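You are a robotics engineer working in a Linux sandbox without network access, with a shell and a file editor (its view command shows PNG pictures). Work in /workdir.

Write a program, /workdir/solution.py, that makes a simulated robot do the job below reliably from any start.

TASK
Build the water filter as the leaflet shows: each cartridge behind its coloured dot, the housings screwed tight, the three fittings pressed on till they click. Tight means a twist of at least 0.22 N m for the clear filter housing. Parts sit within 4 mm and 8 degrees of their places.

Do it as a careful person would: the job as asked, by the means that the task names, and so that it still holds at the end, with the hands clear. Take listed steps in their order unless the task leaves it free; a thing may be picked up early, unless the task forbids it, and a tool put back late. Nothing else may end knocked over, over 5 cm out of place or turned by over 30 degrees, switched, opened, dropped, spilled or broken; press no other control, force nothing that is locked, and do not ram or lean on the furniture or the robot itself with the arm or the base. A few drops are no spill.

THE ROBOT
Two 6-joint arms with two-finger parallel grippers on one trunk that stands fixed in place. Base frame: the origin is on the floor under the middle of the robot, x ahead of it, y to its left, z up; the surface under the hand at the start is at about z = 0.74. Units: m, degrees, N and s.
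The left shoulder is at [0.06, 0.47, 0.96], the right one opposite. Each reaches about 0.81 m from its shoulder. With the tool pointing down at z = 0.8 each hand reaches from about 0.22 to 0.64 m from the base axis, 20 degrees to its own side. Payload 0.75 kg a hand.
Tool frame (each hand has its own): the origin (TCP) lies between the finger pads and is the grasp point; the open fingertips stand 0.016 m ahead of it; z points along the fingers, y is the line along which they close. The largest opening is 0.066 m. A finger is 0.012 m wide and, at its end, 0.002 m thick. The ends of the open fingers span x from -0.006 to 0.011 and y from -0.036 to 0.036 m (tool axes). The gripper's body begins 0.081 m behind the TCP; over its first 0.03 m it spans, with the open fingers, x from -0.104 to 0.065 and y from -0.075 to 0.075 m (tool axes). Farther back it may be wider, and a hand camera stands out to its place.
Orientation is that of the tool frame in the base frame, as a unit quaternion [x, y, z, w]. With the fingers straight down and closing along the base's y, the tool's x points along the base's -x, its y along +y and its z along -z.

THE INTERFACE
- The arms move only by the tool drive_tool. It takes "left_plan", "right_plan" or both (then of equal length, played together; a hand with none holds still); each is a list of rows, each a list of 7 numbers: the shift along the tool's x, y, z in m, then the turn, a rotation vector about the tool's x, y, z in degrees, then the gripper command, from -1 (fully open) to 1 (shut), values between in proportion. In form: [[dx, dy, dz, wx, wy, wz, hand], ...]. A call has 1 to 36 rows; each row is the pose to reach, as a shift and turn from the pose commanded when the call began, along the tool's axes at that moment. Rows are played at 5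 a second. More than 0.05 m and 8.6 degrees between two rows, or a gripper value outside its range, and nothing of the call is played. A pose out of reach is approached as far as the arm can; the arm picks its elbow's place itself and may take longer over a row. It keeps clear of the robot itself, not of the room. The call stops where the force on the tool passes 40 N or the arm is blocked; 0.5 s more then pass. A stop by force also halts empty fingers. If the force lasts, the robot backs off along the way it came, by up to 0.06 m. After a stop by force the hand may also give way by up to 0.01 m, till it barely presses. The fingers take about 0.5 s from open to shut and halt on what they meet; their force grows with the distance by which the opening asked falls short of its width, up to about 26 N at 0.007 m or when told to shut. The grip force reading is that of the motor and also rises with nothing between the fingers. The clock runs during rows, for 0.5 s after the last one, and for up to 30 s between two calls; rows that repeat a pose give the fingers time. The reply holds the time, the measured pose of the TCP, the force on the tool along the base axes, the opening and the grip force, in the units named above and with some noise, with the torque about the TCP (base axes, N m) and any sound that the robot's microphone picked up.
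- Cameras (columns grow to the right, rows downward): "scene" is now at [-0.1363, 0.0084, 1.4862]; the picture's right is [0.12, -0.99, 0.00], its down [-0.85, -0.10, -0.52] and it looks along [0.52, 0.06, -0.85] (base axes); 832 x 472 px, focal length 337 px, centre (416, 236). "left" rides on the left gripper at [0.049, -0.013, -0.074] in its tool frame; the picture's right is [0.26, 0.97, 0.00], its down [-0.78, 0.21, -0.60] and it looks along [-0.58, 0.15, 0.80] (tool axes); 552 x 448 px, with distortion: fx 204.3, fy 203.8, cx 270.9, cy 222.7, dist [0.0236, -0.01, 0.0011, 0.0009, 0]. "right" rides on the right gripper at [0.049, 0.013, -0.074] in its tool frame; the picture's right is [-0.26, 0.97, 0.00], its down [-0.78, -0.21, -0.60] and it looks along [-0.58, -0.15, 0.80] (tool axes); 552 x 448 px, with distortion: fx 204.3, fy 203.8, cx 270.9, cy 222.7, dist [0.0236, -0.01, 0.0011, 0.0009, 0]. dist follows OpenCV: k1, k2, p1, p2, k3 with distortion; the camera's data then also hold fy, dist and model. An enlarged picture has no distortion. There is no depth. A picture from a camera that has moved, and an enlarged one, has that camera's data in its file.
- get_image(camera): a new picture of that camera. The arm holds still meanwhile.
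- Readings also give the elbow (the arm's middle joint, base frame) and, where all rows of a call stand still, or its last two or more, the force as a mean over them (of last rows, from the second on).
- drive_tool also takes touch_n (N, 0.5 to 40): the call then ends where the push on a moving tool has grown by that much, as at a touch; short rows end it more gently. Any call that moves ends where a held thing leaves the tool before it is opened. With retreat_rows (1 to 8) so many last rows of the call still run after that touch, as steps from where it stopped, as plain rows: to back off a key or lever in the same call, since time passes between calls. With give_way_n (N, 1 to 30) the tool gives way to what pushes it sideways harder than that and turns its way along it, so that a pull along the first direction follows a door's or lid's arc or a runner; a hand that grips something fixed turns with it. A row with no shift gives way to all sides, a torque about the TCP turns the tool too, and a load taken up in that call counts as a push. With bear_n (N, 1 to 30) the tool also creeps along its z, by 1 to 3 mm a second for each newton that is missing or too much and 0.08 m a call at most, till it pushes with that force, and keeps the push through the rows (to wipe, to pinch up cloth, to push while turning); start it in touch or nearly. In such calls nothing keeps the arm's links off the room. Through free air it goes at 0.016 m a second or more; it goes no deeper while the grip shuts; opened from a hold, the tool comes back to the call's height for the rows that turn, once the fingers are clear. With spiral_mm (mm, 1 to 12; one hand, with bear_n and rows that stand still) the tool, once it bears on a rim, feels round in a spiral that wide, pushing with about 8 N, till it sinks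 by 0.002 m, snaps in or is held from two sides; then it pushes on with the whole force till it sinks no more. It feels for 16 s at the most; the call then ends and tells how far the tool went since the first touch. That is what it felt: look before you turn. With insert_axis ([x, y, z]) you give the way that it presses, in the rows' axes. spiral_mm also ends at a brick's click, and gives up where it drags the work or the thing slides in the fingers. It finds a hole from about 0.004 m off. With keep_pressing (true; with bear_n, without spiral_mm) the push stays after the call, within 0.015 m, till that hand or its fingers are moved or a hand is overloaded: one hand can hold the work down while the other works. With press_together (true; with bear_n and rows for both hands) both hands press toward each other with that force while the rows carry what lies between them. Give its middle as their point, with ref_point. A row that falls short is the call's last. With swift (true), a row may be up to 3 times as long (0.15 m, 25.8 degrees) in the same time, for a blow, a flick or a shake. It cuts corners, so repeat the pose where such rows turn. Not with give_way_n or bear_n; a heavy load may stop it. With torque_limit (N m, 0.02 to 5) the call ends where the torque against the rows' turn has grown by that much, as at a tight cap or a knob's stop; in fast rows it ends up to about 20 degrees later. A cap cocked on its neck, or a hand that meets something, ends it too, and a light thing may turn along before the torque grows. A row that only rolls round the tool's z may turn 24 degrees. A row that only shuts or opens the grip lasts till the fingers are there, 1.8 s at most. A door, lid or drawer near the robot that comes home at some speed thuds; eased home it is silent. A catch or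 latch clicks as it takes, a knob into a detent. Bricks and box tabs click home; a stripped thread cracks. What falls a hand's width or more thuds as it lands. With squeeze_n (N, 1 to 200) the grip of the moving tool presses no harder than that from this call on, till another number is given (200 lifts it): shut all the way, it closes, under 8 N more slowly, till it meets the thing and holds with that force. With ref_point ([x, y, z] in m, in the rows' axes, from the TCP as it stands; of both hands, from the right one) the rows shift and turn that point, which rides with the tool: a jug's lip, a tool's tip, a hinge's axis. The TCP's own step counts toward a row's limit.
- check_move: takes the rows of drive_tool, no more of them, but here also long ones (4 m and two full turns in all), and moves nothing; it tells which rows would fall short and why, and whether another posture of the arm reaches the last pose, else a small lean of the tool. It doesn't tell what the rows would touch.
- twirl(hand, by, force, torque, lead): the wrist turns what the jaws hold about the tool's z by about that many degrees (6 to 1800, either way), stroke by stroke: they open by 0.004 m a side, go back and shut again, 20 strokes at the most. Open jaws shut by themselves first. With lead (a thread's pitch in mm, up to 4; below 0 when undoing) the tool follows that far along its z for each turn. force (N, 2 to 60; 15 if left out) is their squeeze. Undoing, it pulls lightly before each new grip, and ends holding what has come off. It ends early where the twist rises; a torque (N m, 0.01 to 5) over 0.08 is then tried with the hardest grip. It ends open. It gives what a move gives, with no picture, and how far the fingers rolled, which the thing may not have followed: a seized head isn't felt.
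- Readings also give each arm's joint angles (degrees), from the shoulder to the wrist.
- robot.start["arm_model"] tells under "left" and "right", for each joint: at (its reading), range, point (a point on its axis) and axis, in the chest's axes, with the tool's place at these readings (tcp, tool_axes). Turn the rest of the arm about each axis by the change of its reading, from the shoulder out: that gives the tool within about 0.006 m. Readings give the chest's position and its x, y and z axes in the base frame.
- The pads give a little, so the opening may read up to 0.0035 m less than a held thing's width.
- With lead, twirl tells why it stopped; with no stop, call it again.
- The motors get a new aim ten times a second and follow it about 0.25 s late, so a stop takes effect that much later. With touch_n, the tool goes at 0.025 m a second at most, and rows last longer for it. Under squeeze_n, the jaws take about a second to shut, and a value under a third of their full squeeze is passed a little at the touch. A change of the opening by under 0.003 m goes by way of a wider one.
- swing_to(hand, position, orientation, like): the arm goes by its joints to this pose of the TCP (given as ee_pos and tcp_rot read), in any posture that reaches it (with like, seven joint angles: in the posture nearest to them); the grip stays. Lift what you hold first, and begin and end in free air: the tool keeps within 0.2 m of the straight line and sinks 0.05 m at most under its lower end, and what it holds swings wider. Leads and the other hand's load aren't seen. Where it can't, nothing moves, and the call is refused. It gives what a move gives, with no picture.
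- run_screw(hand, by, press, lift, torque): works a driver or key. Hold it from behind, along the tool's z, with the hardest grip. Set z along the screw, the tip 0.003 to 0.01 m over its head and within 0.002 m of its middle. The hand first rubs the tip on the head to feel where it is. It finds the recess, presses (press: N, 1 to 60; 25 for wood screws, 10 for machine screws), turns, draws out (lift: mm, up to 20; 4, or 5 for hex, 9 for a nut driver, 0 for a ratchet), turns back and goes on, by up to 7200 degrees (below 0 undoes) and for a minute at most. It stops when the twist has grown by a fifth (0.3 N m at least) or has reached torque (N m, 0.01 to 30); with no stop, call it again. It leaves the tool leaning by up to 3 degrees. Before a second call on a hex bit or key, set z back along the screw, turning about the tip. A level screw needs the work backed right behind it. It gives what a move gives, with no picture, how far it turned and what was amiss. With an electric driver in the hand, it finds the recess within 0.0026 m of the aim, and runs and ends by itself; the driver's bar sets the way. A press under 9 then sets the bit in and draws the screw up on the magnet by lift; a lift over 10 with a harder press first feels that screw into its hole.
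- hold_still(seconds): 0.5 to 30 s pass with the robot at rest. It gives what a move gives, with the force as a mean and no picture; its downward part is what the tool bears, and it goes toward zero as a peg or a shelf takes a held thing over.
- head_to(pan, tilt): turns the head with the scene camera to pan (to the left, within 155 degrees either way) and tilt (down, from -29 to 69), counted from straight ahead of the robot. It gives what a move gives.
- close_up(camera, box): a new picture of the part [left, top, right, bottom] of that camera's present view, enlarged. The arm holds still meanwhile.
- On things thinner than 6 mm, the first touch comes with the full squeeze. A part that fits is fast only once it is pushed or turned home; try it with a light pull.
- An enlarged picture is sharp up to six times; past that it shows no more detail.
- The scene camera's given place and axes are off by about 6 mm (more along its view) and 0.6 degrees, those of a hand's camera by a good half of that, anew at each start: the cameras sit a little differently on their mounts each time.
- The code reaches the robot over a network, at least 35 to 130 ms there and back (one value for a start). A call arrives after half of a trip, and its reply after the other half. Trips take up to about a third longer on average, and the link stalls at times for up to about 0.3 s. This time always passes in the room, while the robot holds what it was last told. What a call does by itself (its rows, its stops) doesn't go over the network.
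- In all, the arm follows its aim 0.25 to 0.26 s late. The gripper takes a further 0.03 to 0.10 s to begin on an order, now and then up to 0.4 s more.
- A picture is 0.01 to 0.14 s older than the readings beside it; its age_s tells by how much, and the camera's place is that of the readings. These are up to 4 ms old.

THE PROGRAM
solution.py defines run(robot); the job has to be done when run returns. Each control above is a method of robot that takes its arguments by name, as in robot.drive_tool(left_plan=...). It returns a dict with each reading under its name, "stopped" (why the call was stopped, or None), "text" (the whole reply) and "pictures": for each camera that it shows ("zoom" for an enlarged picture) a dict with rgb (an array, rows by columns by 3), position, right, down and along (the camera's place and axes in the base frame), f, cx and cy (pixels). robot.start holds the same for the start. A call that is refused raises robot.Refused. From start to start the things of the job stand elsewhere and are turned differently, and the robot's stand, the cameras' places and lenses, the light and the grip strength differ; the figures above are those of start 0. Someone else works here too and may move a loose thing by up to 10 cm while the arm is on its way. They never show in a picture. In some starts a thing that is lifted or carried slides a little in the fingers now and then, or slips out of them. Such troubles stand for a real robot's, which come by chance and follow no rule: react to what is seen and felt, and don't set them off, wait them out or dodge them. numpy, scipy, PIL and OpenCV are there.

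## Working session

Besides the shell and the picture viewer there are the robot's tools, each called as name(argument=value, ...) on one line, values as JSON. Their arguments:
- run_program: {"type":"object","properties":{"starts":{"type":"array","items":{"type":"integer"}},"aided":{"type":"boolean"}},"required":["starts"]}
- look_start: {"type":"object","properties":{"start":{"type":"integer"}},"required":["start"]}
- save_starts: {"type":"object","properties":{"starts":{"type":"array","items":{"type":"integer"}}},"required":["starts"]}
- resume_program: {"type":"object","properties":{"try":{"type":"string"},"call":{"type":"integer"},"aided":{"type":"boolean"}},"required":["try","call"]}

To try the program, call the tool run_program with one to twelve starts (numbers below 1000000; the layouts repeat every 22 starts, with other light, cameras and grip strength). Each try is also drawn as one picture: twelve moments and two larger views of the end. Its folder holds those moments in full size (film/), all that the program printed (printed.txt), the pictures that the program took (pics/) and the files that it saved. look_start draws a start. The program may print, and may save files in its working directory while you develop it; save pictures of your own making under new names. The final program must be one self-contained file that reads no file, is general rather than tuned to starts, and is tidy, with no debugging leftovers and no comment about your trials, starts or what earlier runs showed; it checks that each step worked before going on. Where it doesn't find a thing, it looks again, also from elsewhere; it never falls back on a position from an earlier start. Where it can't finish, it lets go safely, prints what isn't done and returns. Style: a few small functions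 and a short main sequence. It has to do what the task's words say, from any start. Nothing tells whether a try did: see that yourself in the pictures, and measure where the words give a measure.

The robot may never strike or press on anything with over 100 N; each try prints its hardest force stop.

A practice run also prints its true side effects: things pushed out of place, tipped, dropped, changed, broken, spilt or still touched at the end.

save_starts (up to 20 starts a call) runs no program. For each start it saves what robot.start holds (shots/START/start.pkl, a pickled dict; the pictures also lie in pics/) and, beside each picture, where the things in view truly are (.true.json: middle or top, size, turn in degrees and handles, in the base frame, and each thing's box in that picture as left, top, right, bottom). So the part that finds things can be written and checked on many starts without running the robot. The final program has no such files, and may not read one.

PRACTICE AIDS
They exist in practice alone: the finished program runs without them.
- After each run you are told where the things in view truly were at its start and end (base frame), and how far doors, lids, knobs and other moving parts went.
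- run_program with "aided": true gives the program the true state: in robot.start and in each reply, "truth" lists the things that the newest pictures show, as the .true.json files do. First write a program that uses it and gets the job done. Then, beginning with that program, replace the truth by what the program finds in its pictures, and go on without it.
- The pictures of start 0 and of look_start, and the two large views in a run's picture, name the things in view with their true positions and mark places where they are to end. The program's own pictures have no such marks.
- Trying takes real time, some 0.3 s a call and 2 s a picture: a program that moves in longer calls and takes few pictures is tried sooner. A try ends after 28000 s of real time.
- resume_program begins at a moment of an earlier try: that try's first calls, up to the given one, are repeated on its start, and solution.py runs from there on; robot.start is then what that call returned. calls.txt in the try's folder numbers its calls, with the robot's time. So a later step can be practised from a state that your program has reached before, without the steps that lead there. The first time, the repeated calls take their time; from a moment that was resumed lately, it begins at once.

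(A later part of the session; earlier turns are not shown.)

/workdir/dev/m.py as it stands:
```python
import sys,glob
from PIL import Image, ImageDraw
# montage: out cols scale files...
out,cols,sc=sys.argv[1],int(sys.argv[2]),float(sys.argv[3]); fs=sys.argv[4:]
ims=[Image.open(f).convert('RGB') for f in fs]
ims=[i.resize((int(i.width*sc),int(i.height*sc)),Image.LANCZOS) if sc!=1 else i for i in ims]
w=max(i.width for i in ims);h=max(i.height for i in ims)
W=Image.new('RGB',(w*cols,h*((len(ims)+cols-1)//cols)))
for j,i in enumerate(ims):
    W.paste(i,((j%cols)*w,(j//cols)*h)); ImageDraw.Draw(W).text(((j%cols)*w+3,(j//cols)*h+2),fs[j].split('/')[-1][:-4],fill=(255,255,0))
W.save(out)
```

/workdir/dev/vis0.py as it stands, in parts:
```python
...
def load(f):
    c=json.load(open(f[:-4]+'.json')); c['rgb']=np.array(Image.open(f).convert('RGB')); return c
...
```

run_program(starts=[22,23,24,25,26,27,28,29,30,31,32,39], aided=true)

```text
start 22: the program ran to its end; ended at 12 s after 16 calls; force stops 0; side effects: none; picture: runs/018_start22/film.png
truly, at the start (base frame, m): water filter base middle [0.507, 0.076, 0.767], turned -89.0 degrees; orange sealing ring middle [0.347, 0.318, 0.743], turned 85.0 degrees; white cartridge middle [0.546, 0.245, 0.79], turned 0.0 degrees; blue end piece middle [0.315, 0.142, 0.746], turned 149.0 degrees; orange sealing ring middle [0.302, 0.236, 0.743], turned 93.0 degrees; black cartridge middle [0.42, 0.304, 0.79], turned 93.0 degrees; blue end piece middle [0.285, -0.016, 0.746], turned 125.0 degrees; orange sealing ring middle [0.311, 0.068, 0.743], turned 18.0 degrees; green cartridge middle [0.539, 0.34, 0.79], turned 69.0 degrees; blue end piece middle [0.388, 0.069, 0.746], turned 65.0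 degrees; clear filter housing middle [0.529, -0.134, 0.802], turned -172.0 degrees; clear filter housing middle [0.504, -0.244, 0.802], turned 126.0 degrees; clear filter housing middle [0.369, -0.066, 0.802], turned 66.0 degrees; grey inlet elbow middle [0.382, 0.153, 0.755], turned 144.0 degrees; red flow knob middle [0.386, -0.185, 0.75], turned -17.0 degrees; swan neck spout middle [0.3, -0.173, 0.81], turned -85.0 degrees
truly, at the end (base frame, m): water filter base middle [0.507, 0.076, 0.767], turned -89.0 degrees; orange sealing ring middle [0.347, 0.318, 0.743], turned 85.0 degrees; white cartridge middle [0.546, 0.245, 0.79], turned 0.0 degrees; blue end piece middle [0.315, 0.142, 0.746], turned 149.0 degrees; orange sealing ring middle [0.302, 0.236, 0.743], turned 93.0 degrees; black cartridge middle [0.42, 0.304, 0.79], turned 93.0 degrees; blue end piece middle [0.285, -0.016, 0.746], turned 125.0 degrees; orange sealing ring middle [0.311, 0.068, 0.743], turned 18.0 degrees; green cartridge middle [0.539, 0.34, 0.79], turned 69.0 degrees; blue end piece middle [0.388, 0.069, 0.746], turned 65.0 degrees; clear filter housing middle [0.529, -0.134, 0.802], turned -172.0 degrees; clear filter housing middle [0.504, -0.244, 0.802], turned 126.0 degrees; clear filter housing middle [0.369, -0.066, 0.802], turned 66.0 degrees; grey inlet elbow middle [0.382, 0.153, 0.755], turned 144.0 degrees; red flow knob middle [0.386, -0.185, 0.75], turned -17.0 degrees; swan neck spout middle [0.3, -0.173, 0.81], turned -85.0 degrees

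start 23: the program ran to its end; ended at 12 s after 16 calls; force stops 0; side effects: none; picture: runs/018_start23/film.png
truly, at the start (base frame, m): water filter base middle [0.495, -0.04, 0.767], turned -90.0 degrees; orange sealing ring middle [0.3, 0.228, 0.743], turned -122.0 degrees; white cartridge middle [0.512, 0.127, 0.79], turned 95.0 degrees; blue end piece middle [0.382, 0.079, 0.746], turned 171.0 degrees; orange sealing ring middle [0.305, 0.093, 0.743], turned -53.0 degrees; black cartridge middle [0.417, 0.242, 0.79], turned 88.0 degrees; blue end piece middle [0.405, 0.162, 0.746], turned 133.0 degrees; orange sealing ring middle [0.291, 0.001, 0.743], turned 80.0 degrees; green cartridge middle [0.493, 0.208, 0.79], turned 87.0 degrees; blue end piece middle [0.361, -0.162, 0.746], turned 53.0 degrees; clear filter housing middle [0.523, -0.258, 0.802], turned 82.0 degrees; clear filter housing middle [0.324, -0.272, 0.802], turned 65.0 degrees; clear filter housing middle [0.427, -0.252, 0.802], turned 127.0 degrees; grey inlet elbow middle [0.37, 0.018, 0.755], turned 147.0 degrees; red flow knob middle [0.334, -0.1, 0.75], turned 0.0 degrees; swan neck spout middle [0.648, -0.321, 0.81], turned 129.0 degrees
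truly, at the end (base frame, m): water filter base middle [0.495, -0.04, 0.767], turned -90.0 degrees; orange sealing ring middle [0.3, 0.228, 0.743], turned -122.0 degrees; white cartridge middle [0.512, 0.127, 0.79], turned 95.0 degrees; blue end piece middle [0.382, 0.079, 0.746], turned 171.0 degrees; orange sealing ring middle [0.305, 0.093, 0.743], turned -53.0 degrees; black cartridge middle [0.417, 0.242, 0.79], turned 88.0 degrees; blue end piece middle [0.405, 0.162, 0.746], turned 133.0 degrees; orange sealing ring middle [0.291, 0.001, 0.743], turned 80.0 degrees; green cartridge middle [0.493, 0.208, 0.79], turned 87.0 degrees; blue end piece middle [0.361, -0.162, 0.746], turned 53.0 degrees; clear filter housing middle [0.523, -0.258, 0.802], turned 82.0 degrees; clear filter housing middle [0.324, -0.272, 0.802], turned 65.0 degrees; clear filter housing middle [0.427, -0.252, 0.802], turned 127.0 degrees; grey inlet elbow middle [0.37, 0.018, 0.755], turned 147.0 degrees; red flow knob middle [0.334, -0.1, 0.75], turned 0.0 degrees; swan neck spout middle [0.648, -0.321, 0.81], turned 129.0 degrees

start 24: the program ran to its end; ended at 11 s after 16 calls; force stops 0; side effects: none; picture: runs/018_start24/film.png
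truly, at the start (base frame, m): water filter base middle [0.529, 0.025, 0.767], turned -90.0 degrees; orange sealing ring middle [0.36, 0.265, 0.743], turned 160.0 degrees; white cartridge middle [0.584, 0.216, 0.79], turned 91.0 degrees; blue end piece middle [0.515, 0.196, 0.746], turned -126.0 degrees; orange sealing ring middle [0.402, 0.176, 0.743], turned 107.0 degrees; black cartridge middle [0.457, 0.292, 0.79], turned 85.0 degrees; blue end piece middle [0.566, 0.29, 0.746], turned -56.0 degrees; orange sealing ring middle [0.37, 0.093, 0.743], turned 87.0 degrees; green cartridge middle [0.687, 0.275, 0.79], turned 69.0 degrees; blue end piece middle [0.43, -0.008, 0.746], turned -79.0 degrees; clear filter housing middle [0.524, -0.165, 0.802], turned 93.0 degrees; clear filter housing middle [0.612, -0.305, 0.802], turned 5.0 degrees; clear filter housing middle [0.382, -0.181, 0.802], turned 85.0 degrees; grey inlet elbow middle [0.36, -0.11, 0.755], turned -75.0 degrees; red flow knob middle [0.335, -0.255, 0.75], turned 149.0 degrees; swan neck spout middle [0.35, -0.004, 0.81], turned 119.0 degrees
truly, at the end (base frame, m): water filter base middle [0.529, 0.025, 0.767], turned -90.0 degrees; orange sealing ring middle [0.36, 0.265, 0.743], turned 160.0 degrees; white cartridge middle [0.584, 0.216, 0.79], turned 91.0 degrees; blue end piece middle [0.515, 0.196, 0.746], turned -126.0 degrees; orange sealing ring middle [0.402, 0.176, 0.743], turned 107.0 degrees; black cartridge middle [0.457, 0.292, 0.79], turned 85.0 degrees; blue end piece middle [0.566, 0.29, 0.746], turned -56.0 degrees; orange sealing ring middle [0.37, 0.093, 0.743], turned 87.0 degrees; green cartridge middle [0.687, 0.275, 0.79], turned 69.0 degrees; blue end piece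 middle [0.43, -0.008, 0.746], turned -79.0 degrees; clear filter housing middle [0.524, -0.165, 0.802], turned 93.0 degrees; clear filter housing middle [0.612, -0.305, 0.802], turned 5.0 degrees; clear filter housing middle [0.382, -0.181, 0.802], turned 85.0 degrees; grey inlet elbow middle [0.36, -0.11, 0.755], turned -75.0 degrees; red flow knob middle [0.335, -0.255, 0.75], turned 149.0 degrees; swan neck spout middle [0.35, -0.004, 0.81], turned 119.0 degrees

start 25: the program ran to its end; ended at 11 s after 16 calls; force stops 0; side effects: none; picture: runs/018_start25/film.png
truly, at the start (base frame, m): water filter base middle [0.579, -0.135, 0.767], turned -92.0 degrees; orange sealing ring middle [0.394, 0.125, 0.743], turned -18.0 degrees; white cartridge middle [0.609, 0.059, 0.79], turned 94.0 degrees; blue end piece middle [0.537, 0.034, 0.746], turned 101.0 degrees; orange sealing ring middle [0.446, 0.03, 0.743], turned 17.0 degrees; black cartridge middle [0.5, 0.107, 0.79], turned 95.0 degrees; orange sealing ring middle [0.399, -0.08, 0.743], turned 100.0 degrees; green cartridge middle [0.639, 0.132, 0.79], turned 41.0 degrees; blue end piece middle [0.463, -0.037, 0.746], turned -83.0 degrees; clear filter housing middle [0.585, -0.311, 0.802], turned 87.0 degrees; clear filter housing middle [0.617, -0.435, 0.802], turned 110.0 degrees; clear filter housing middle [0.458, -0.246, 0.802], turned 115.0 degrees; grey inlet elbow middle [0.361, 0.057, 0.755], turned 157.0 degrees; red flow knob middle [0.395, -0.171, 0.75], turned -67.0 degrees; swan neck spout middle [0.43, -0.354, 0.81], turned 8.0 degrees; nylon wheel middle [0.475, -0.52, 0.745], turned 90.0 degrees
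truly, at the end (base frame, m): water filter base middle [0.579, -0.135, 0.767], turned -92.0 degrees; orange sealing ring middle [0.394, 0.125, 0.743], turned -18.0 degrees; white cartridge middle [0.609, 0.059, 0.79], turned 94.0 degrees; blue end piece middle [0.537, 0.034, 0.746], turned 101.0 degrees; orange sealing ring middle [0.446, 0.03, 0.743], turned 17.0 degrees; black cartridge middle [0.5, 0.107, 0.79], turned 95.0 degrees; blue end piece middle [0.564, 0.135, 0.746], turned 4.0 degrees; orange sealing ring middle [0.399, -0.08, 0.743], turned 100.0 degrees; green cartridge middle [0.639, 0.132, 0.79], turned 41.0 degrees; blue end piece middle [0.463, -0.037, 0.746], turned -83.0 degrees; clear filter housing middle [0.585, -0.311, 0.802], turned 87.0 degrees; clear filter housing middle [0.617, -0.435, 0.802], turned 110.0 degrees; clear filter housing middle [0.458, -0.246, 0.802], turned 115.0 degrees; grey inlet elbow middle [0.361, 0.057, 0.755], turned 157.0 degrees; red flow knob middle [0.395, -0.171, 0.75], turned -67.0 degrees; swan neck spout middle [0.43, -0.354, 0.81], turned 8.0 degrees

start 26: the program ran to its end; ended at 11 s after 16 calls; force stops 0; side effects: none; picture: runs/018_start26/film.png
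truly, at the start (base frame, m): water filter base middle [0.507, 0.043, 0.767], turned -89.0 degrees; orange sealing ring middle [0.339, 0.329, 0.743], turned 107.0 degrees; white cartridge middle [0.486, 0.277, 0.79], turned 114.0 degrees; blue end piece middle [0.389, 0.241, 0.746], turned -164.0 degrees; orange sealing ring middle [0.298, 0.227, 0.743], turned 108.0 degrees; black cartridge middle [0.433, 0.347, 0.79], turned 86.0 degrees; blue end piece middle [0.281, -0.039, 0.746], turned -143.0 degrees; orange sealing ring middle [0.325, 0.107, 0.743], turned 71.0 degrees; green cartridge middle [0.518, 0.339, 0.79], turned -122.0 degrees; blue end piece middle [0.355, -0.229, 0.746], turned -141.0 degrees; clear filter housing middle [0.532, -0.132, 0.802], turned 82.0 degrees; clear filter housing middle [0.507, -0.24, 0.802], turned 121.0 degrees; clear filter housing middle [0.368, -0.121, 0.802], turned 72.0 degrees; grey inlet elbow middle [0.351, 0.028, 0.755], turned -131.0 degrees; red flow knob middle [0.397, 0.141, 0.75], turned 81.0 degrees; swan neck spout middle [0.293, -0.144, 0.81], turned -92.0 degrees
truly, at the end (base frame, m): water filter base middle [0.507, 0.043, 0.767], turned -89.0 degrees; orange sealing ring middle [0.339, 0.329, 0.743], turned 107.0 degrees; white cartridge middle [0.486, 0.277, 0.79], turned 114.0 degrees; blue end piece middle [0.389, 0.241, 0.746], turned -164.0 degrees; orange sealing ring middle [0.298, 0.227, 0.743], turned 108.0 degrees; black cartridge middle [0.433, 0.347, 0.79], turned 86.0 degrees; blue end piece middle [0.281, -0.039, 0.746], turned -143.0 degrees; orange sealing ring middle [0.325, 0.107, 0.743], turned 71.0 degrees; green cartridge middle [0.518, 0.339, 0.79], turned -122.0 degrees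; blue end piece middle [0.355, -0.229, 0.746], turned -141.0 degrees; clear filter housing middle [0.532, -0.132, 0.802], turned 82.0 degrees; clear filter housing middle [0.507, -0.24, 0.802], turned 121.0 degrees; clear filter housing middle [0.368, -0.121, 0.802], turned 72.0 degrees; grey inlet elbow middle [0.351, 0.028, 0.755], turned -131.0 degrees; red flow knob middle [0.397, 0.141, 0.75], turned 81.0 degrees; swan neck spout middle [0.293, -0.144, 0.81], turned -92.0 degrees

start 27: the program ran to its end; ended at 11 s after 16 calls; force stops 0; side effects: none; picture: runs/018_start27/film.png
truly, at the start (base frame, m): water filter base middle [0.545, 0.01, 0.767], turned -90.0 degrees; orange sealing ring middle [0.648, 0.286, 0.743], turned -13.0 degrees; white cartridge middle [0.576, 0.223, 0.79], turned -8.0 degrees; blue end piece middle [0.33, 0.115, 0.746], turned 70.0 degrees; orange sealing ring middle [0.432, -0.069, 0.743], turned -24.0 degrees; black cartridge middle [0.386, 0.155, 0.79], turned 72.0 degrees; blue end piece middle [0.333, 0.248, 0.746], turned -24.0 degrees; orange sealing ring middle [0.333, -0.09, 0.743], turned -24.0 degrees; green cartridge middle [0.576, 0.282, 0.79], turned 112.0 degrees; blue end piece middle [0.501, -0.188, 0.746], turned -1.0 degrees; clear filter housing middle [0.575, -0.175, 0.802], turned -111.0 degrees; clear filter housing middle [0.585, -0.276, 0.802], turned 78.0 degrees; clear filter housing middle [0.434, -0.163, 0.802], turned 82.0 degrees; grey inlet elbow middle [0.422, 0.042, 0.755], turned -98.0 degrees; red flow knob middle [0.437, 0.102, 0.75], turned 13.0 degrees; swan neck spout middle [0.438, -0.285, 0.81], turned -23.0 degrees
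truly, at the end (base frame, m): water filter base middle [0.545, 0.01, 0.767], turned -90.0 degrees; orange sealing ring middle [0.648, 0.286, 0.743], turned -13.0 degrees; white cartridge middle [0.576, 0.223, 0.79], turned -8.0 degrees; blue end piece middle [0.33, 0.115, 0.746], turned 70.0 degrees; orange sealing ring middle [0.432, -0.069, 0.743], turned -24.0 degrees; black cartridge middle [0.386, 0.155, 0.79], turned 72.0 degrees; blue end piece middle [0.333, 0.248, 0.746], turned -24.0 degrees; orange sealing ring middle [0.333, -0.09, 0.743], turned -24.0 degrees; green cartridge middle [0.576, 0.282, 0.79], turned 112.0 degrees; blue end piece middle [0.501, -0.188, 0.746], turned -1.0 degrees; clear filter housing middle [0.575, -0.175, 0.802], turned -111.0 degrees; clear filter housing middle [0.585, -0.276, 0.802], turned 78.0 degrees; clear filter housing middle [0.434, -0.163, 0.802], turned 82.0 degrees; grey inlet elbow middle [0.422, 0.042, 0.755], turned -98.0 degrees; red flow knob middle [0.437, 0.102, 0.75], turned 13.0 degrees; swan neck spout middle [0.438, -0.285, 0.81], turned -23.0 degrees

start 28: the program ran to its end; ended at 12 s after 16 calls; force stops 0; side effects: none; picture: runs/018_start28/film.png
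truly, at the start (base frame, m): water filter base middle [0.492, -0.019, 0.767], turned -89.0 degrees; orange sealing ring middle [0.298, 0.216, 0.743], turned -75.0 degrees; white cartridge middle [0.503, 0.155, 0.79], turned 97.0 degrees; blue end piece middle [0.373, 0.179, 0.746], turned 92.0 degrees; orange sealing ring middle [0.298, 0.112, 0.743], turned 99.0 degrees; black cartridge middle [0.436, 0.166, 0.79], turned 84.0 degrees; blue end piece middle [0.387, 0.054, 0.746], turned 158.0 degrees; orange sealing ring middle [0.307, 0.021, 0.743], turned 76.0 degrees; green cartridge middle [0.473, 0.231, 0.79], turned 91.0 degrees; blue end piece middle [0.456, -0.178, 0.746], turned -103.0 degrees; clear filter housing middle [0.528, -0.27, 0.802], turned 91.0 degrees; clear filter housing middle [0.407, -0.298, 0.802], turned 66.0 degrees; clear filter housing middle [0.372, -0.199, 0.802], turned 83.0 degrees; grey inlet elbow middle [0.303, -0.118, 0.755], turned 161.0 degrees; red flow knob middle [0.377, -0.074, 0.75], turned 160.0 degrees; swan neck spout middle [0.306, -0.232, 0.81], turned 97.0 degrees
truly, at the end (base frame, m): water filter base middle [0.492, -0.019, 0.767], turned -89.0 degrees; orange sealing ring middle [0.298, 0.216, 0.743], turned -75.0 degrees; white cartridge middle [0.503, 0.155, 0.79], turned 97.0 degrees; blue end piece middle [0.373, 0.179, 0.746], turned 92.0 degrees; orange sealing ring middle [0.298, 0.112, 0.743], turned 99.0 degrees; black cartridge middle [0.436, 0.166, 0.79], turned 84.0 degrees; blue end piece middle [0.387, 0.054, 0.746], turned 158.0 degrees; orange sealing ring middle [0.307, 0.021, 0.743], turned 76.0 degrees; green cartridge middle [0.473, 0.231, 0.79], turned 91.0 degrees; blue end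 piece middle [0.456, -0.178, 0.746], turned -103.0 degrees; clear filter housing middle [0.528, -0.27, 0.802], turned 91.0 degrees; clear filter housing middle [0.407, -0.298, 0.802], turned 66.0 degrees; clear filter housing middle [0.372, -0.199, 0.802], turned 83.0 degrees; grey inlet elbow middle [0.303, -0.118, 0.755], turned 161.0 degrees; red flow knob middle [0.377, -0.074, 0.75], turned 160.0 degrees; swan neck spout middle [0.306, -0.232, 0.81], turned 97.0 degrees

start 29: the program ran to its end; ended at 11 s after 16 calls; force stops 0; side effects: none; picture: runs/018_start29/film.png
truly, at the start (base frame, m): water filter base middle [0.448, -0.006, 0.767], turned -89.0 degrees; orange sealing ring middle [0.358, 0.241, 0.743], turned -2.0 degrees; white cartridge middle [0.443, 0.187, 0.79], turned -122.0 degrees; blue end piece middle [0.234, -0.004, 0.746], turned -7.0 degrees; orange sealing ring middle [0.266, 0.267, 0.743], turned 5.0 degrees; black cartridge middle [0.374, 0.171, 0.79], turned 74.0 degrees; blue end piece middle [0.251, 0.047, 0.746], turned 82.0 degrees; orange sealing ring middle [0.247, 0.127, 0.743], turned 80.0 degrees; green cartridge middle [0.434, 0.28, 0.79], turned 124.0 degrees; blue end piece middle [0.342, -0.019, 0.746], turned 84.0 degrees; clear filter housing middle [0.476, -0.197, 0.802], turned 89.0 degrees; clear filter housing middle [0.45, -0.297, 0.802], turned 78.0 degrees; clear filter housing middle [0.308, -0.089, 0.802], turned 106.0 degrees; grey inlet elbow middle [0.381, -0.292, 0.755], turned -151.0 degrees; red flow knob middle [0.313, -0.282, 0.75], turned -115.0 degrees; swan neck spout middle [0.26, -0.223, 0.81], turned -95.0 degrees
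truly, at the end (base frame, m): water filter base middle [0.448, -0.006, 0.767], turned -89.0 degrees; orange sealing ring middle [0.358, 0.241, 0.743], turned -2.0 degrees; white cartridge middle [0.443, 0.187, 0.79], turned -122.0 degrees; blue end piece middle [0.234, -0.004, 0.746], turned -7.0 degrees; orange sealing ring middle [0.266, 0.267, 0.743], turned 5.0 degrees; black cartridge middle [0.374, 0.171, 0.79], turned 74.0 degrees; blue end piece middle [0.251, 0.047, 0.746], turned 82.0 degrees; orange sealing ring middle [0.247, 0.127, 0.743], turned 80.0 degrees; green cartridge middle [0.434, 0.28, 0.79], turned 124.0 degrees; blue end piece middle [0.342, -0.019, 0.746], turned 84.0 degrees; clear filter housing middle [0.476, -0.197, 0.802], turned 89.0 degrees; clear filter housing middle [0.45, -0.297, 0.802], turned 78.0 degrees; clear filter housing middle [0.308, -0.089, 0.802], turned 106.0 degrees; grey inlet elbow middle [0.381, -0.292, 0.755], turned -151.0 degrees; red flow knob middle [0.313, -0.282, 0.75], turned -115.0 degrees; swan neck spout middle [0.26, -0.223, 0.81], turned -95.0 degrees

start 30: the program ran to its end; ended at 12 s after 16 calls; force stops 0; side effects: none; picture: runs/018_start30/film.png
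truly, at the start (base frame, m): water filter base middle [0.504, -0.131, 0.767], turned -89.0 degrees; orange sealing ring middle [0.345, 0.107, 0.743], turned 87.0 degrees; white cartridge middle [0.5, 0.049, 0.79], turned -144.0 degrees; blue end piece middle [0.413, 0.033, 0.746], turned -157.0 degrees; orange sealing ring middle [0.331, 0.028, 0.743], turned 92.0 degrees; black cartridge middle [0.436, 0.126, 0.79], turned 72.0 degrees; blue end piece middle [0.396, -0.084, 0.746], turned 81.0 degrees; orange sealing ring middle [0.316, -0.092, 0.743], turned -45.0 degrees; green cartridge middle [0.606, 0.113, 0.79], turned 101.0 degrees; blue end piece middle [0.403, -0.182, 0.746], turned 108.0 degrees; clear filter housing middle [0.522, -0.333, 0.802], turned 96.0 degrees; clear filter housing middle [0.413, -0.408, 0.802], turned 99.0 degrees; clear filter housing middle [0.403, -0.318, 0.802], turned 91.0 degrees; grey inlet elbow middle [0.334, -0.204, 0.755], turned -73.0 degrees; red flow knob middle [0.279, -0.213, 0.75], turned -16.0 degrees; swan neck spout middle [0.308, -0.399, 0.81], turned 131.0 degrees
truly, at the end (base frame, m): water filter base middle [0.504, -0.131, 0.767], turned -89.0 degrees; orange sealing ring middle [0.345, 0.107, 0.743], turned 87.0 degrees; white cartridge middle [0.5, 0.049, 0.79], turned -144.0 degrees; blue end piece middle [0.413, 0.033, 0.746], turned -157.0 degrees; orange sealing ring middle [0.331, 0.028, 0.743], turned 92.0 degrees; black cartridge middle [0.436, 0.126, 0.79], turned 72.0 degrees; blue end piece middle [0.396, -0.084, 0.746], turned 81.0 degrees; orange sealing ring middle [0.316, -0.092, 0.743], turned -45.0 degrees; green cartridge middle [0.606, 0.113, 0.79], turned 101.0 degrees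; blue end piece middle [0.403, -0.182, 0.746], turned 108.0 degrees; clear filter housing middle [0.522, -0.333, 0.802], turned 96.0 degrees; clear filter housing middle [0.413, -0.408, 0.802], turned 99.0 degrees; clear filter housing middle [0.403, -0.318, 0.802], turned 91.0 degrees; grey inlet elbow middle [0.334, -0.204, 0.755], turned -73.0 degrees; red flow knob middle [0.279, -0.213, 0.75], turned -16.0 degrees; swan neck spout middle [0.308, -0.399, 0.81], turned 131.0 degrees

start 31: the program ran to its end; ended at 11 s after 16 calls; force stops 0; side effects: none; picture: runs/018_start31/film.png
truly, at the start (base frame, m): water filter base middle [0.55, -0.043, 0.767], turned -89.0 degrees; orange sealing ring middle [0.361, 0.233, 0.743], turned 97.0 degrees; white cartridge middle [0.532, 0.149, 0.79], turned -63.0 degrees; blue end piece middle [0.528, 0.229, 0.746], turned 135.0 degrees; orange sealing ring middle [0.377, 0.13, 0.743], turned 101.0 degrees; black cartridge middle [0.445, 0.224, 0.79], turned 124.0 degrees; blue end piece middle [0.437, 0.052, 0.746], turned 122.0 degrees; orange sealing ring middle [0.35, 0.019, 0.743], turned -3.0 degrees; green cartridge middle [0.589, 0.247, 0.79], turned 175.0 degrees; blue end piece middle [0.416, -0.04, 0.746], turned 172.0 degrees; clear filter housing middle [0.571, -0.229, 0.802], turned 99.0 degrees; clear filter housing middle [0.562, -0.328, 0.802], turned 110.0 degrees; clear filter housing middle [0.465, -0.236, 0.802], turned 89.0 degrees; grey inlet elbow middle [0.407, -0.305, 0.755], turned 84.0 degrees; red flow knob middle [0.464, -0.346, 0.75], turned 86.0 degrees; swan neck spout middle [0.357, -0.14, 0.81], turned -55.0 degrees
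truly, at the end (base frame, m): water filter base middle [0.55, -0.043, 0.767], turned -89.0 degrees; orange sealing ring middle [0.361, 0.233, 0.743], turned 97.0 degrees; white cartridge middle [0.532, 0.149, 0.79], turned -63.0 degrees; blue end piece middle [0.528, 0.229, 0.746], turned 135.0 degrees; orange sealing ring middle [0.377, 0.13, 0.743], turned 101.0 degrees; black cartridge middle [0.445, 0.224, 0.79], turned 124.0 degrees; blue end piece middle [0.437, 0.052, 0.746], turned 122.0 degrees; orange sealing ring middle [0.35, 0.019, 0.743], turned -3.0 degrees; green cartridge middle [0.589, 0.247, 0.79], turned 175.0 degrees; blue end piece middle [0.416, -0.04, 0.746], turned 172.0 degrees; clear filter housing middle [0.571, -0.229, 0.802], turned 99.0 degrees; clear filter housing middle [0.562, -0.328, 0.802], turned 110.0 degrees; clear filter housing middle [0.465, -0.236, 0.802], turned 89.0 degrees; grey inlet elbow middle [0.407, -0.305, 0.755], turned 84.0 degrees; red flow knob middle [0.464, -0.346, 0.75], turned 86.0 degrees; swan neck spout middle [0.357, -0.14, 0.81], turned -55.0 degrees

start 32: the program ran to its end; ended at 11 s after 16 calls; force stops 0; side effects: none; picture: runs/018_start32/film.png
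truly, at the start (base frame, m): water filter base middle [0.495, -0.09, 0.767], turned -90.0 degrees; orange sealing ring middle [0.635, 0.178, 0.743], turned -137.0 degrees; white cartridge middle [0.538, 0.072, 0.79], turned -173.0 degrees; blue end piece middle [0.404, 0.112, 0.746], turned 2.0 degrees; orange sealing ring middle [0.317, 0.174, 0.743], turned 24.0 degrees; black cartridge middle [0.347, 0.073, 0.79], turned 72.0 degrees; blue end piece middle [0.48, 0.104, 0.746], turned -130.0 degrees; orange sealing ring middle [0.296, -0.021, 0.743], turned 138.0 degrees; green cartridge middle [0.526, 0.178, 0.79], turned 94.0 degrees; blue end piece middle [0.451, -0.264, 0.746], turned -12.0 degrees; clear filter housing middle [0.528, -0.302, 0.802], turned 133.0 degrees; clear filter housing middle [0.403, -0.342, 0.802], turned 97.0 degrees; clear filter housing middle [0.329, -0.246, 0.802], turned 106.0 degrees; grey inlet elbow middle [0.325, -0.134, 0.755], turned 108.0 degrees; red flow knob middle [0.366, -0.059, 0.75], turned -3.0 degrees; swan neck spout middle [0.299, -0.345, 0.81], turned -34.0 degrees
truly, at the end (base frame, m): water filter base middle [0.495, -0.09, 0.767], turned -90.0 degrees; orange sealing ring middle [0.635, 0.178, 0.743], turned -137.0 degrees; white cartridge middle [0.538, 0.072, 0.79], turned -173.0 degrees; blue end piece middle [0.404, 0.112, 0.746], turned 2.0 degrees; orange sealing ring middle [0.317, 0.174, 0.743], turned 24.0 degrees; black cartridge middle [0.347, 0.073, 0.79], turned 72.0 degrees; blue end piece middle [0.48, 0.104, 0.746], turned -130.0 degrees; orange sealing ring middle [0.296, -0.021, 0.743], turned 138.0 degrees; green cartridge middle [0.526, 0.178, 0.79], turned 94.0 degrees;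 blue end piece middle [0.451, -0.264, 0.746], turned -12.0 degrees; clear filter housing middle [0.528, -0.302, 0.802], turned 133.0 degrees; clear filter housing middle [0.403, -0.342, 0.802], turned 97.0 degrees; clear filter housing middle [0.329, -0.246, 0.802], turned 106.0 degrees; grey inlet elbow middle [0.325, -0.134, 0.755], turned 108.0 degrees; red flow knob middle [0.366, -0.059, 0.75], turned -3.0 degrees; swan neck spout middle [0.299, -0.345, 0.81], turned -34.0 degrees

start 39: the program ran to its end; ended at 11 s after 16 calls; force stops 0; side effects: none; picture: runs/018_start39/film.png
truly, at the start (base frame, m): water filter base middle [0.597, -0.089, 0.767], turned -90.0 degrees; orange sealing ring middle [0.4, 0.169, 0.743], turned 52.0 degrees; white cartridge middle [0.57, 0.087, 0.79], turned 81.0 degrees; blue end piece middle [0.441, -0.155, 0.746], turned 110.0 degrees; orange sealing ring middle [0.425, 0.068, 0.743], turned 89.0 degrees; black cartridge middle [0.514, 0.106, 0.79], turned -173.0 degrees; orange sealing ring middle [0.402, -0.025, 0.743], turned 179.0 degrees; green cartridge middle [0.603, 0.157, 0.79], turned -57.0 degrees; blue end piece middle [0.361, -0.153, 0.746], turned 89.0 degrees; clear filter housing middle [0.631, -0.278, 0.802], turned 98.0 degrees; clear filter housing middle [0.542, -0.366, 0.802], turned 114.0 degrees; clear filter housing middle [0.527, -0.27, 0.802], turned 85.0 degrees; grey inlet elbow middle [0.489, -0.015, 0.755], turned -112.0 degrees; red flow knob middle [0.414, -0.383, 0.75], turned 32.0 degrees; swan neck spout middle [0.421, -0.299, 0.81], turned 37.0 degrees
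truly, at the end (base frame, m): water filter base middle [0.597, -0.089, 0.767], turned -90.0 degrees; orange sealing ring middle [0.4, 0.169, 0.743], turned 52.0 degrees; white cartridge middle [0.57, 0.087, 0.79], turned 81.0 degrees; blue end piece middle [0.441, -0.155, 0.746], turned 110.0 degrees; orange sealing ring middle [0.425, 0.068, 0.743], turned 89.0 degrees; black cartridge middle [0.514, 0.106, 0.79], turned -173.0 degrees; orange sealing ring middle [0.402, -0.025, 0.743], turned 179.0 degrees; green cartridge middle [0.603, 0.157, 0.79], turned -57.0 degrees; blue end piece middle [0.361, -0.153, 0.746], turned 89.0 degrees; clear filter housing middle [0.631, -0.278, 0.802], turned 98.0 degrees; clear filter housing middle [0.542, -0.366, 0.802], turned 114.0 degrees; clear filter housing middle [0.527, -0.27, 0.802], turned 85.0 degrees; grey inlet elbow middle [0.489, -0.015, 0.755], turned -112.0 degrees; red flow knob middle [0.414, -0.383, 0.75], turned 32.0 degrees; swan neck spout middle [0.421, -0.299, 0.81], turned 37.0 degrees; nylon wheel middle [0.407, -0.47, 0.745], turned 90.0 degrees
```

```bash
cd /workdir; ls runs/018_start22/pics | grep png | tr '\n' ' '; python3 - <<'E'
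import json
for f in ('007_scene','008_scene','009_zoom','010_zoom','011_zoom'):
    try: d=json.load(open(f'runs/018_start22/pics/{f}.json')); print(f,{k:v for k,v in d.items() if k in('f','cx','cy','width','height')})
    except Exception as e: pass
E
python3 dev/m.py /tmp/a.jpg 2 1 runs/018_start{22,24,30,39}/pics/010_zoom.png
```

```text
000_left.png 000_right.png 000_scene.png 009_scene.png 010_zoom.png 011_zoom.png 012_zoom.png 013_zoom.png 014_zoom.png 015_zoom.png 016_zoom.png 017_zoom.png 010_zoom {'f': 2242.4, 'cx': 603.5, 'cy': 54.4}
011_zoom {'f': 802.9, 'cx': 472.6, 'cy': 159.4}
```

View /tmp/a.jpg

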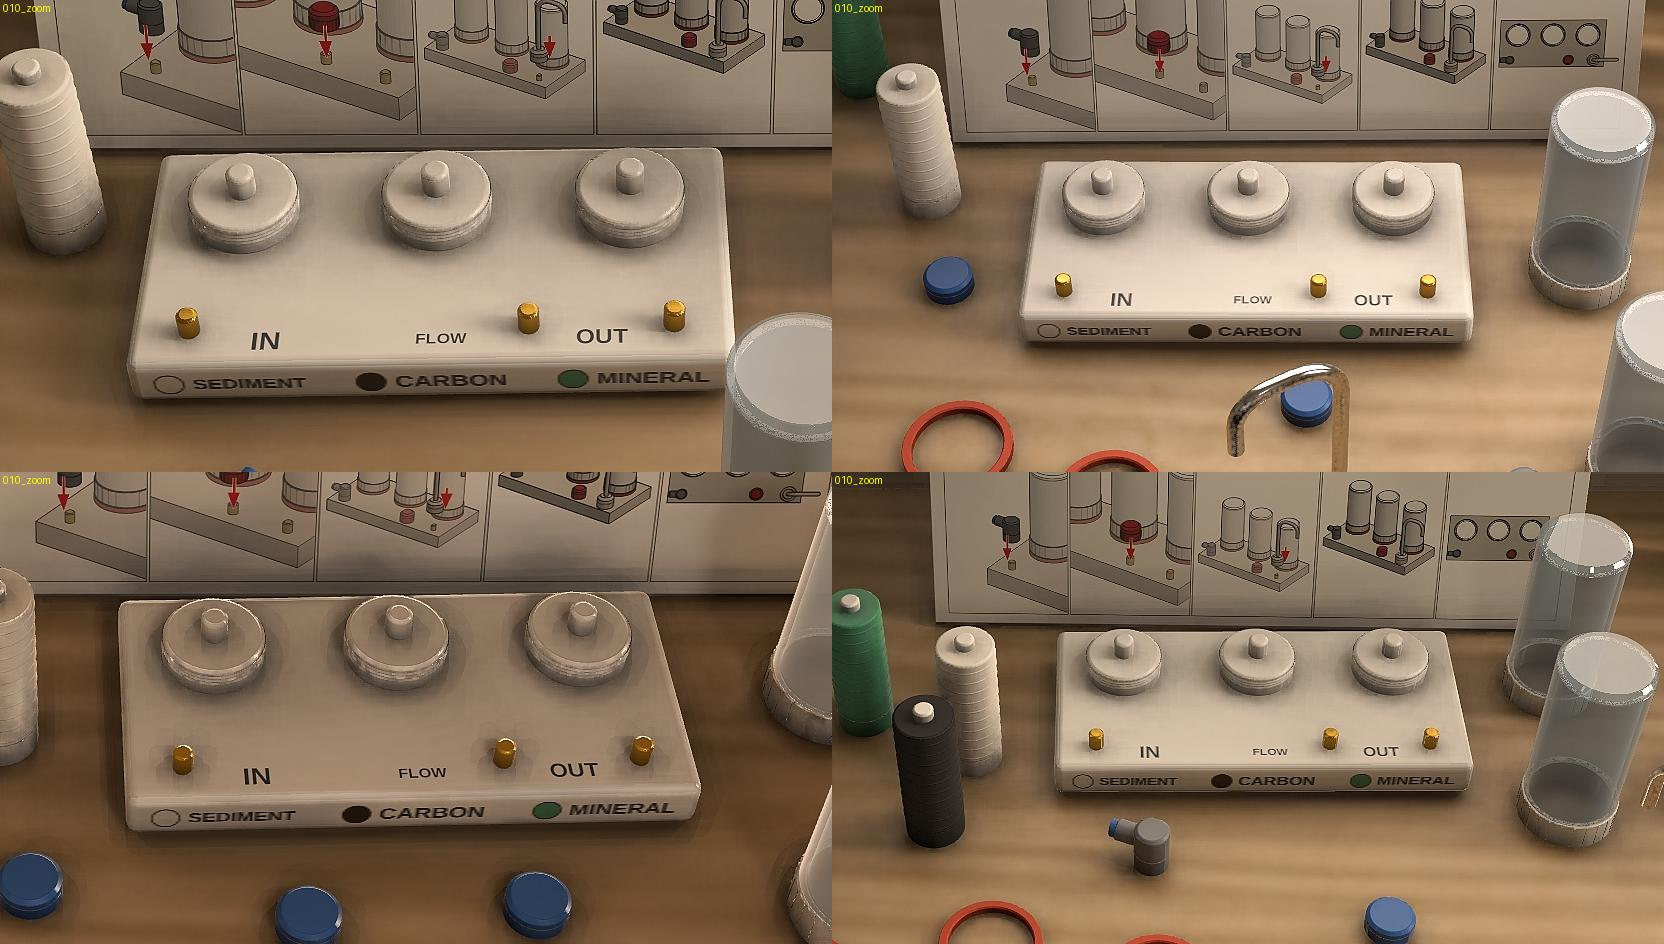

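```bash
cd /workdir && python3 dev/m.py /tmp/a.jpg 2 1 runs/018_start{25,27,29,32}/pics/011_zoom.png
```

```text
(no output)
```

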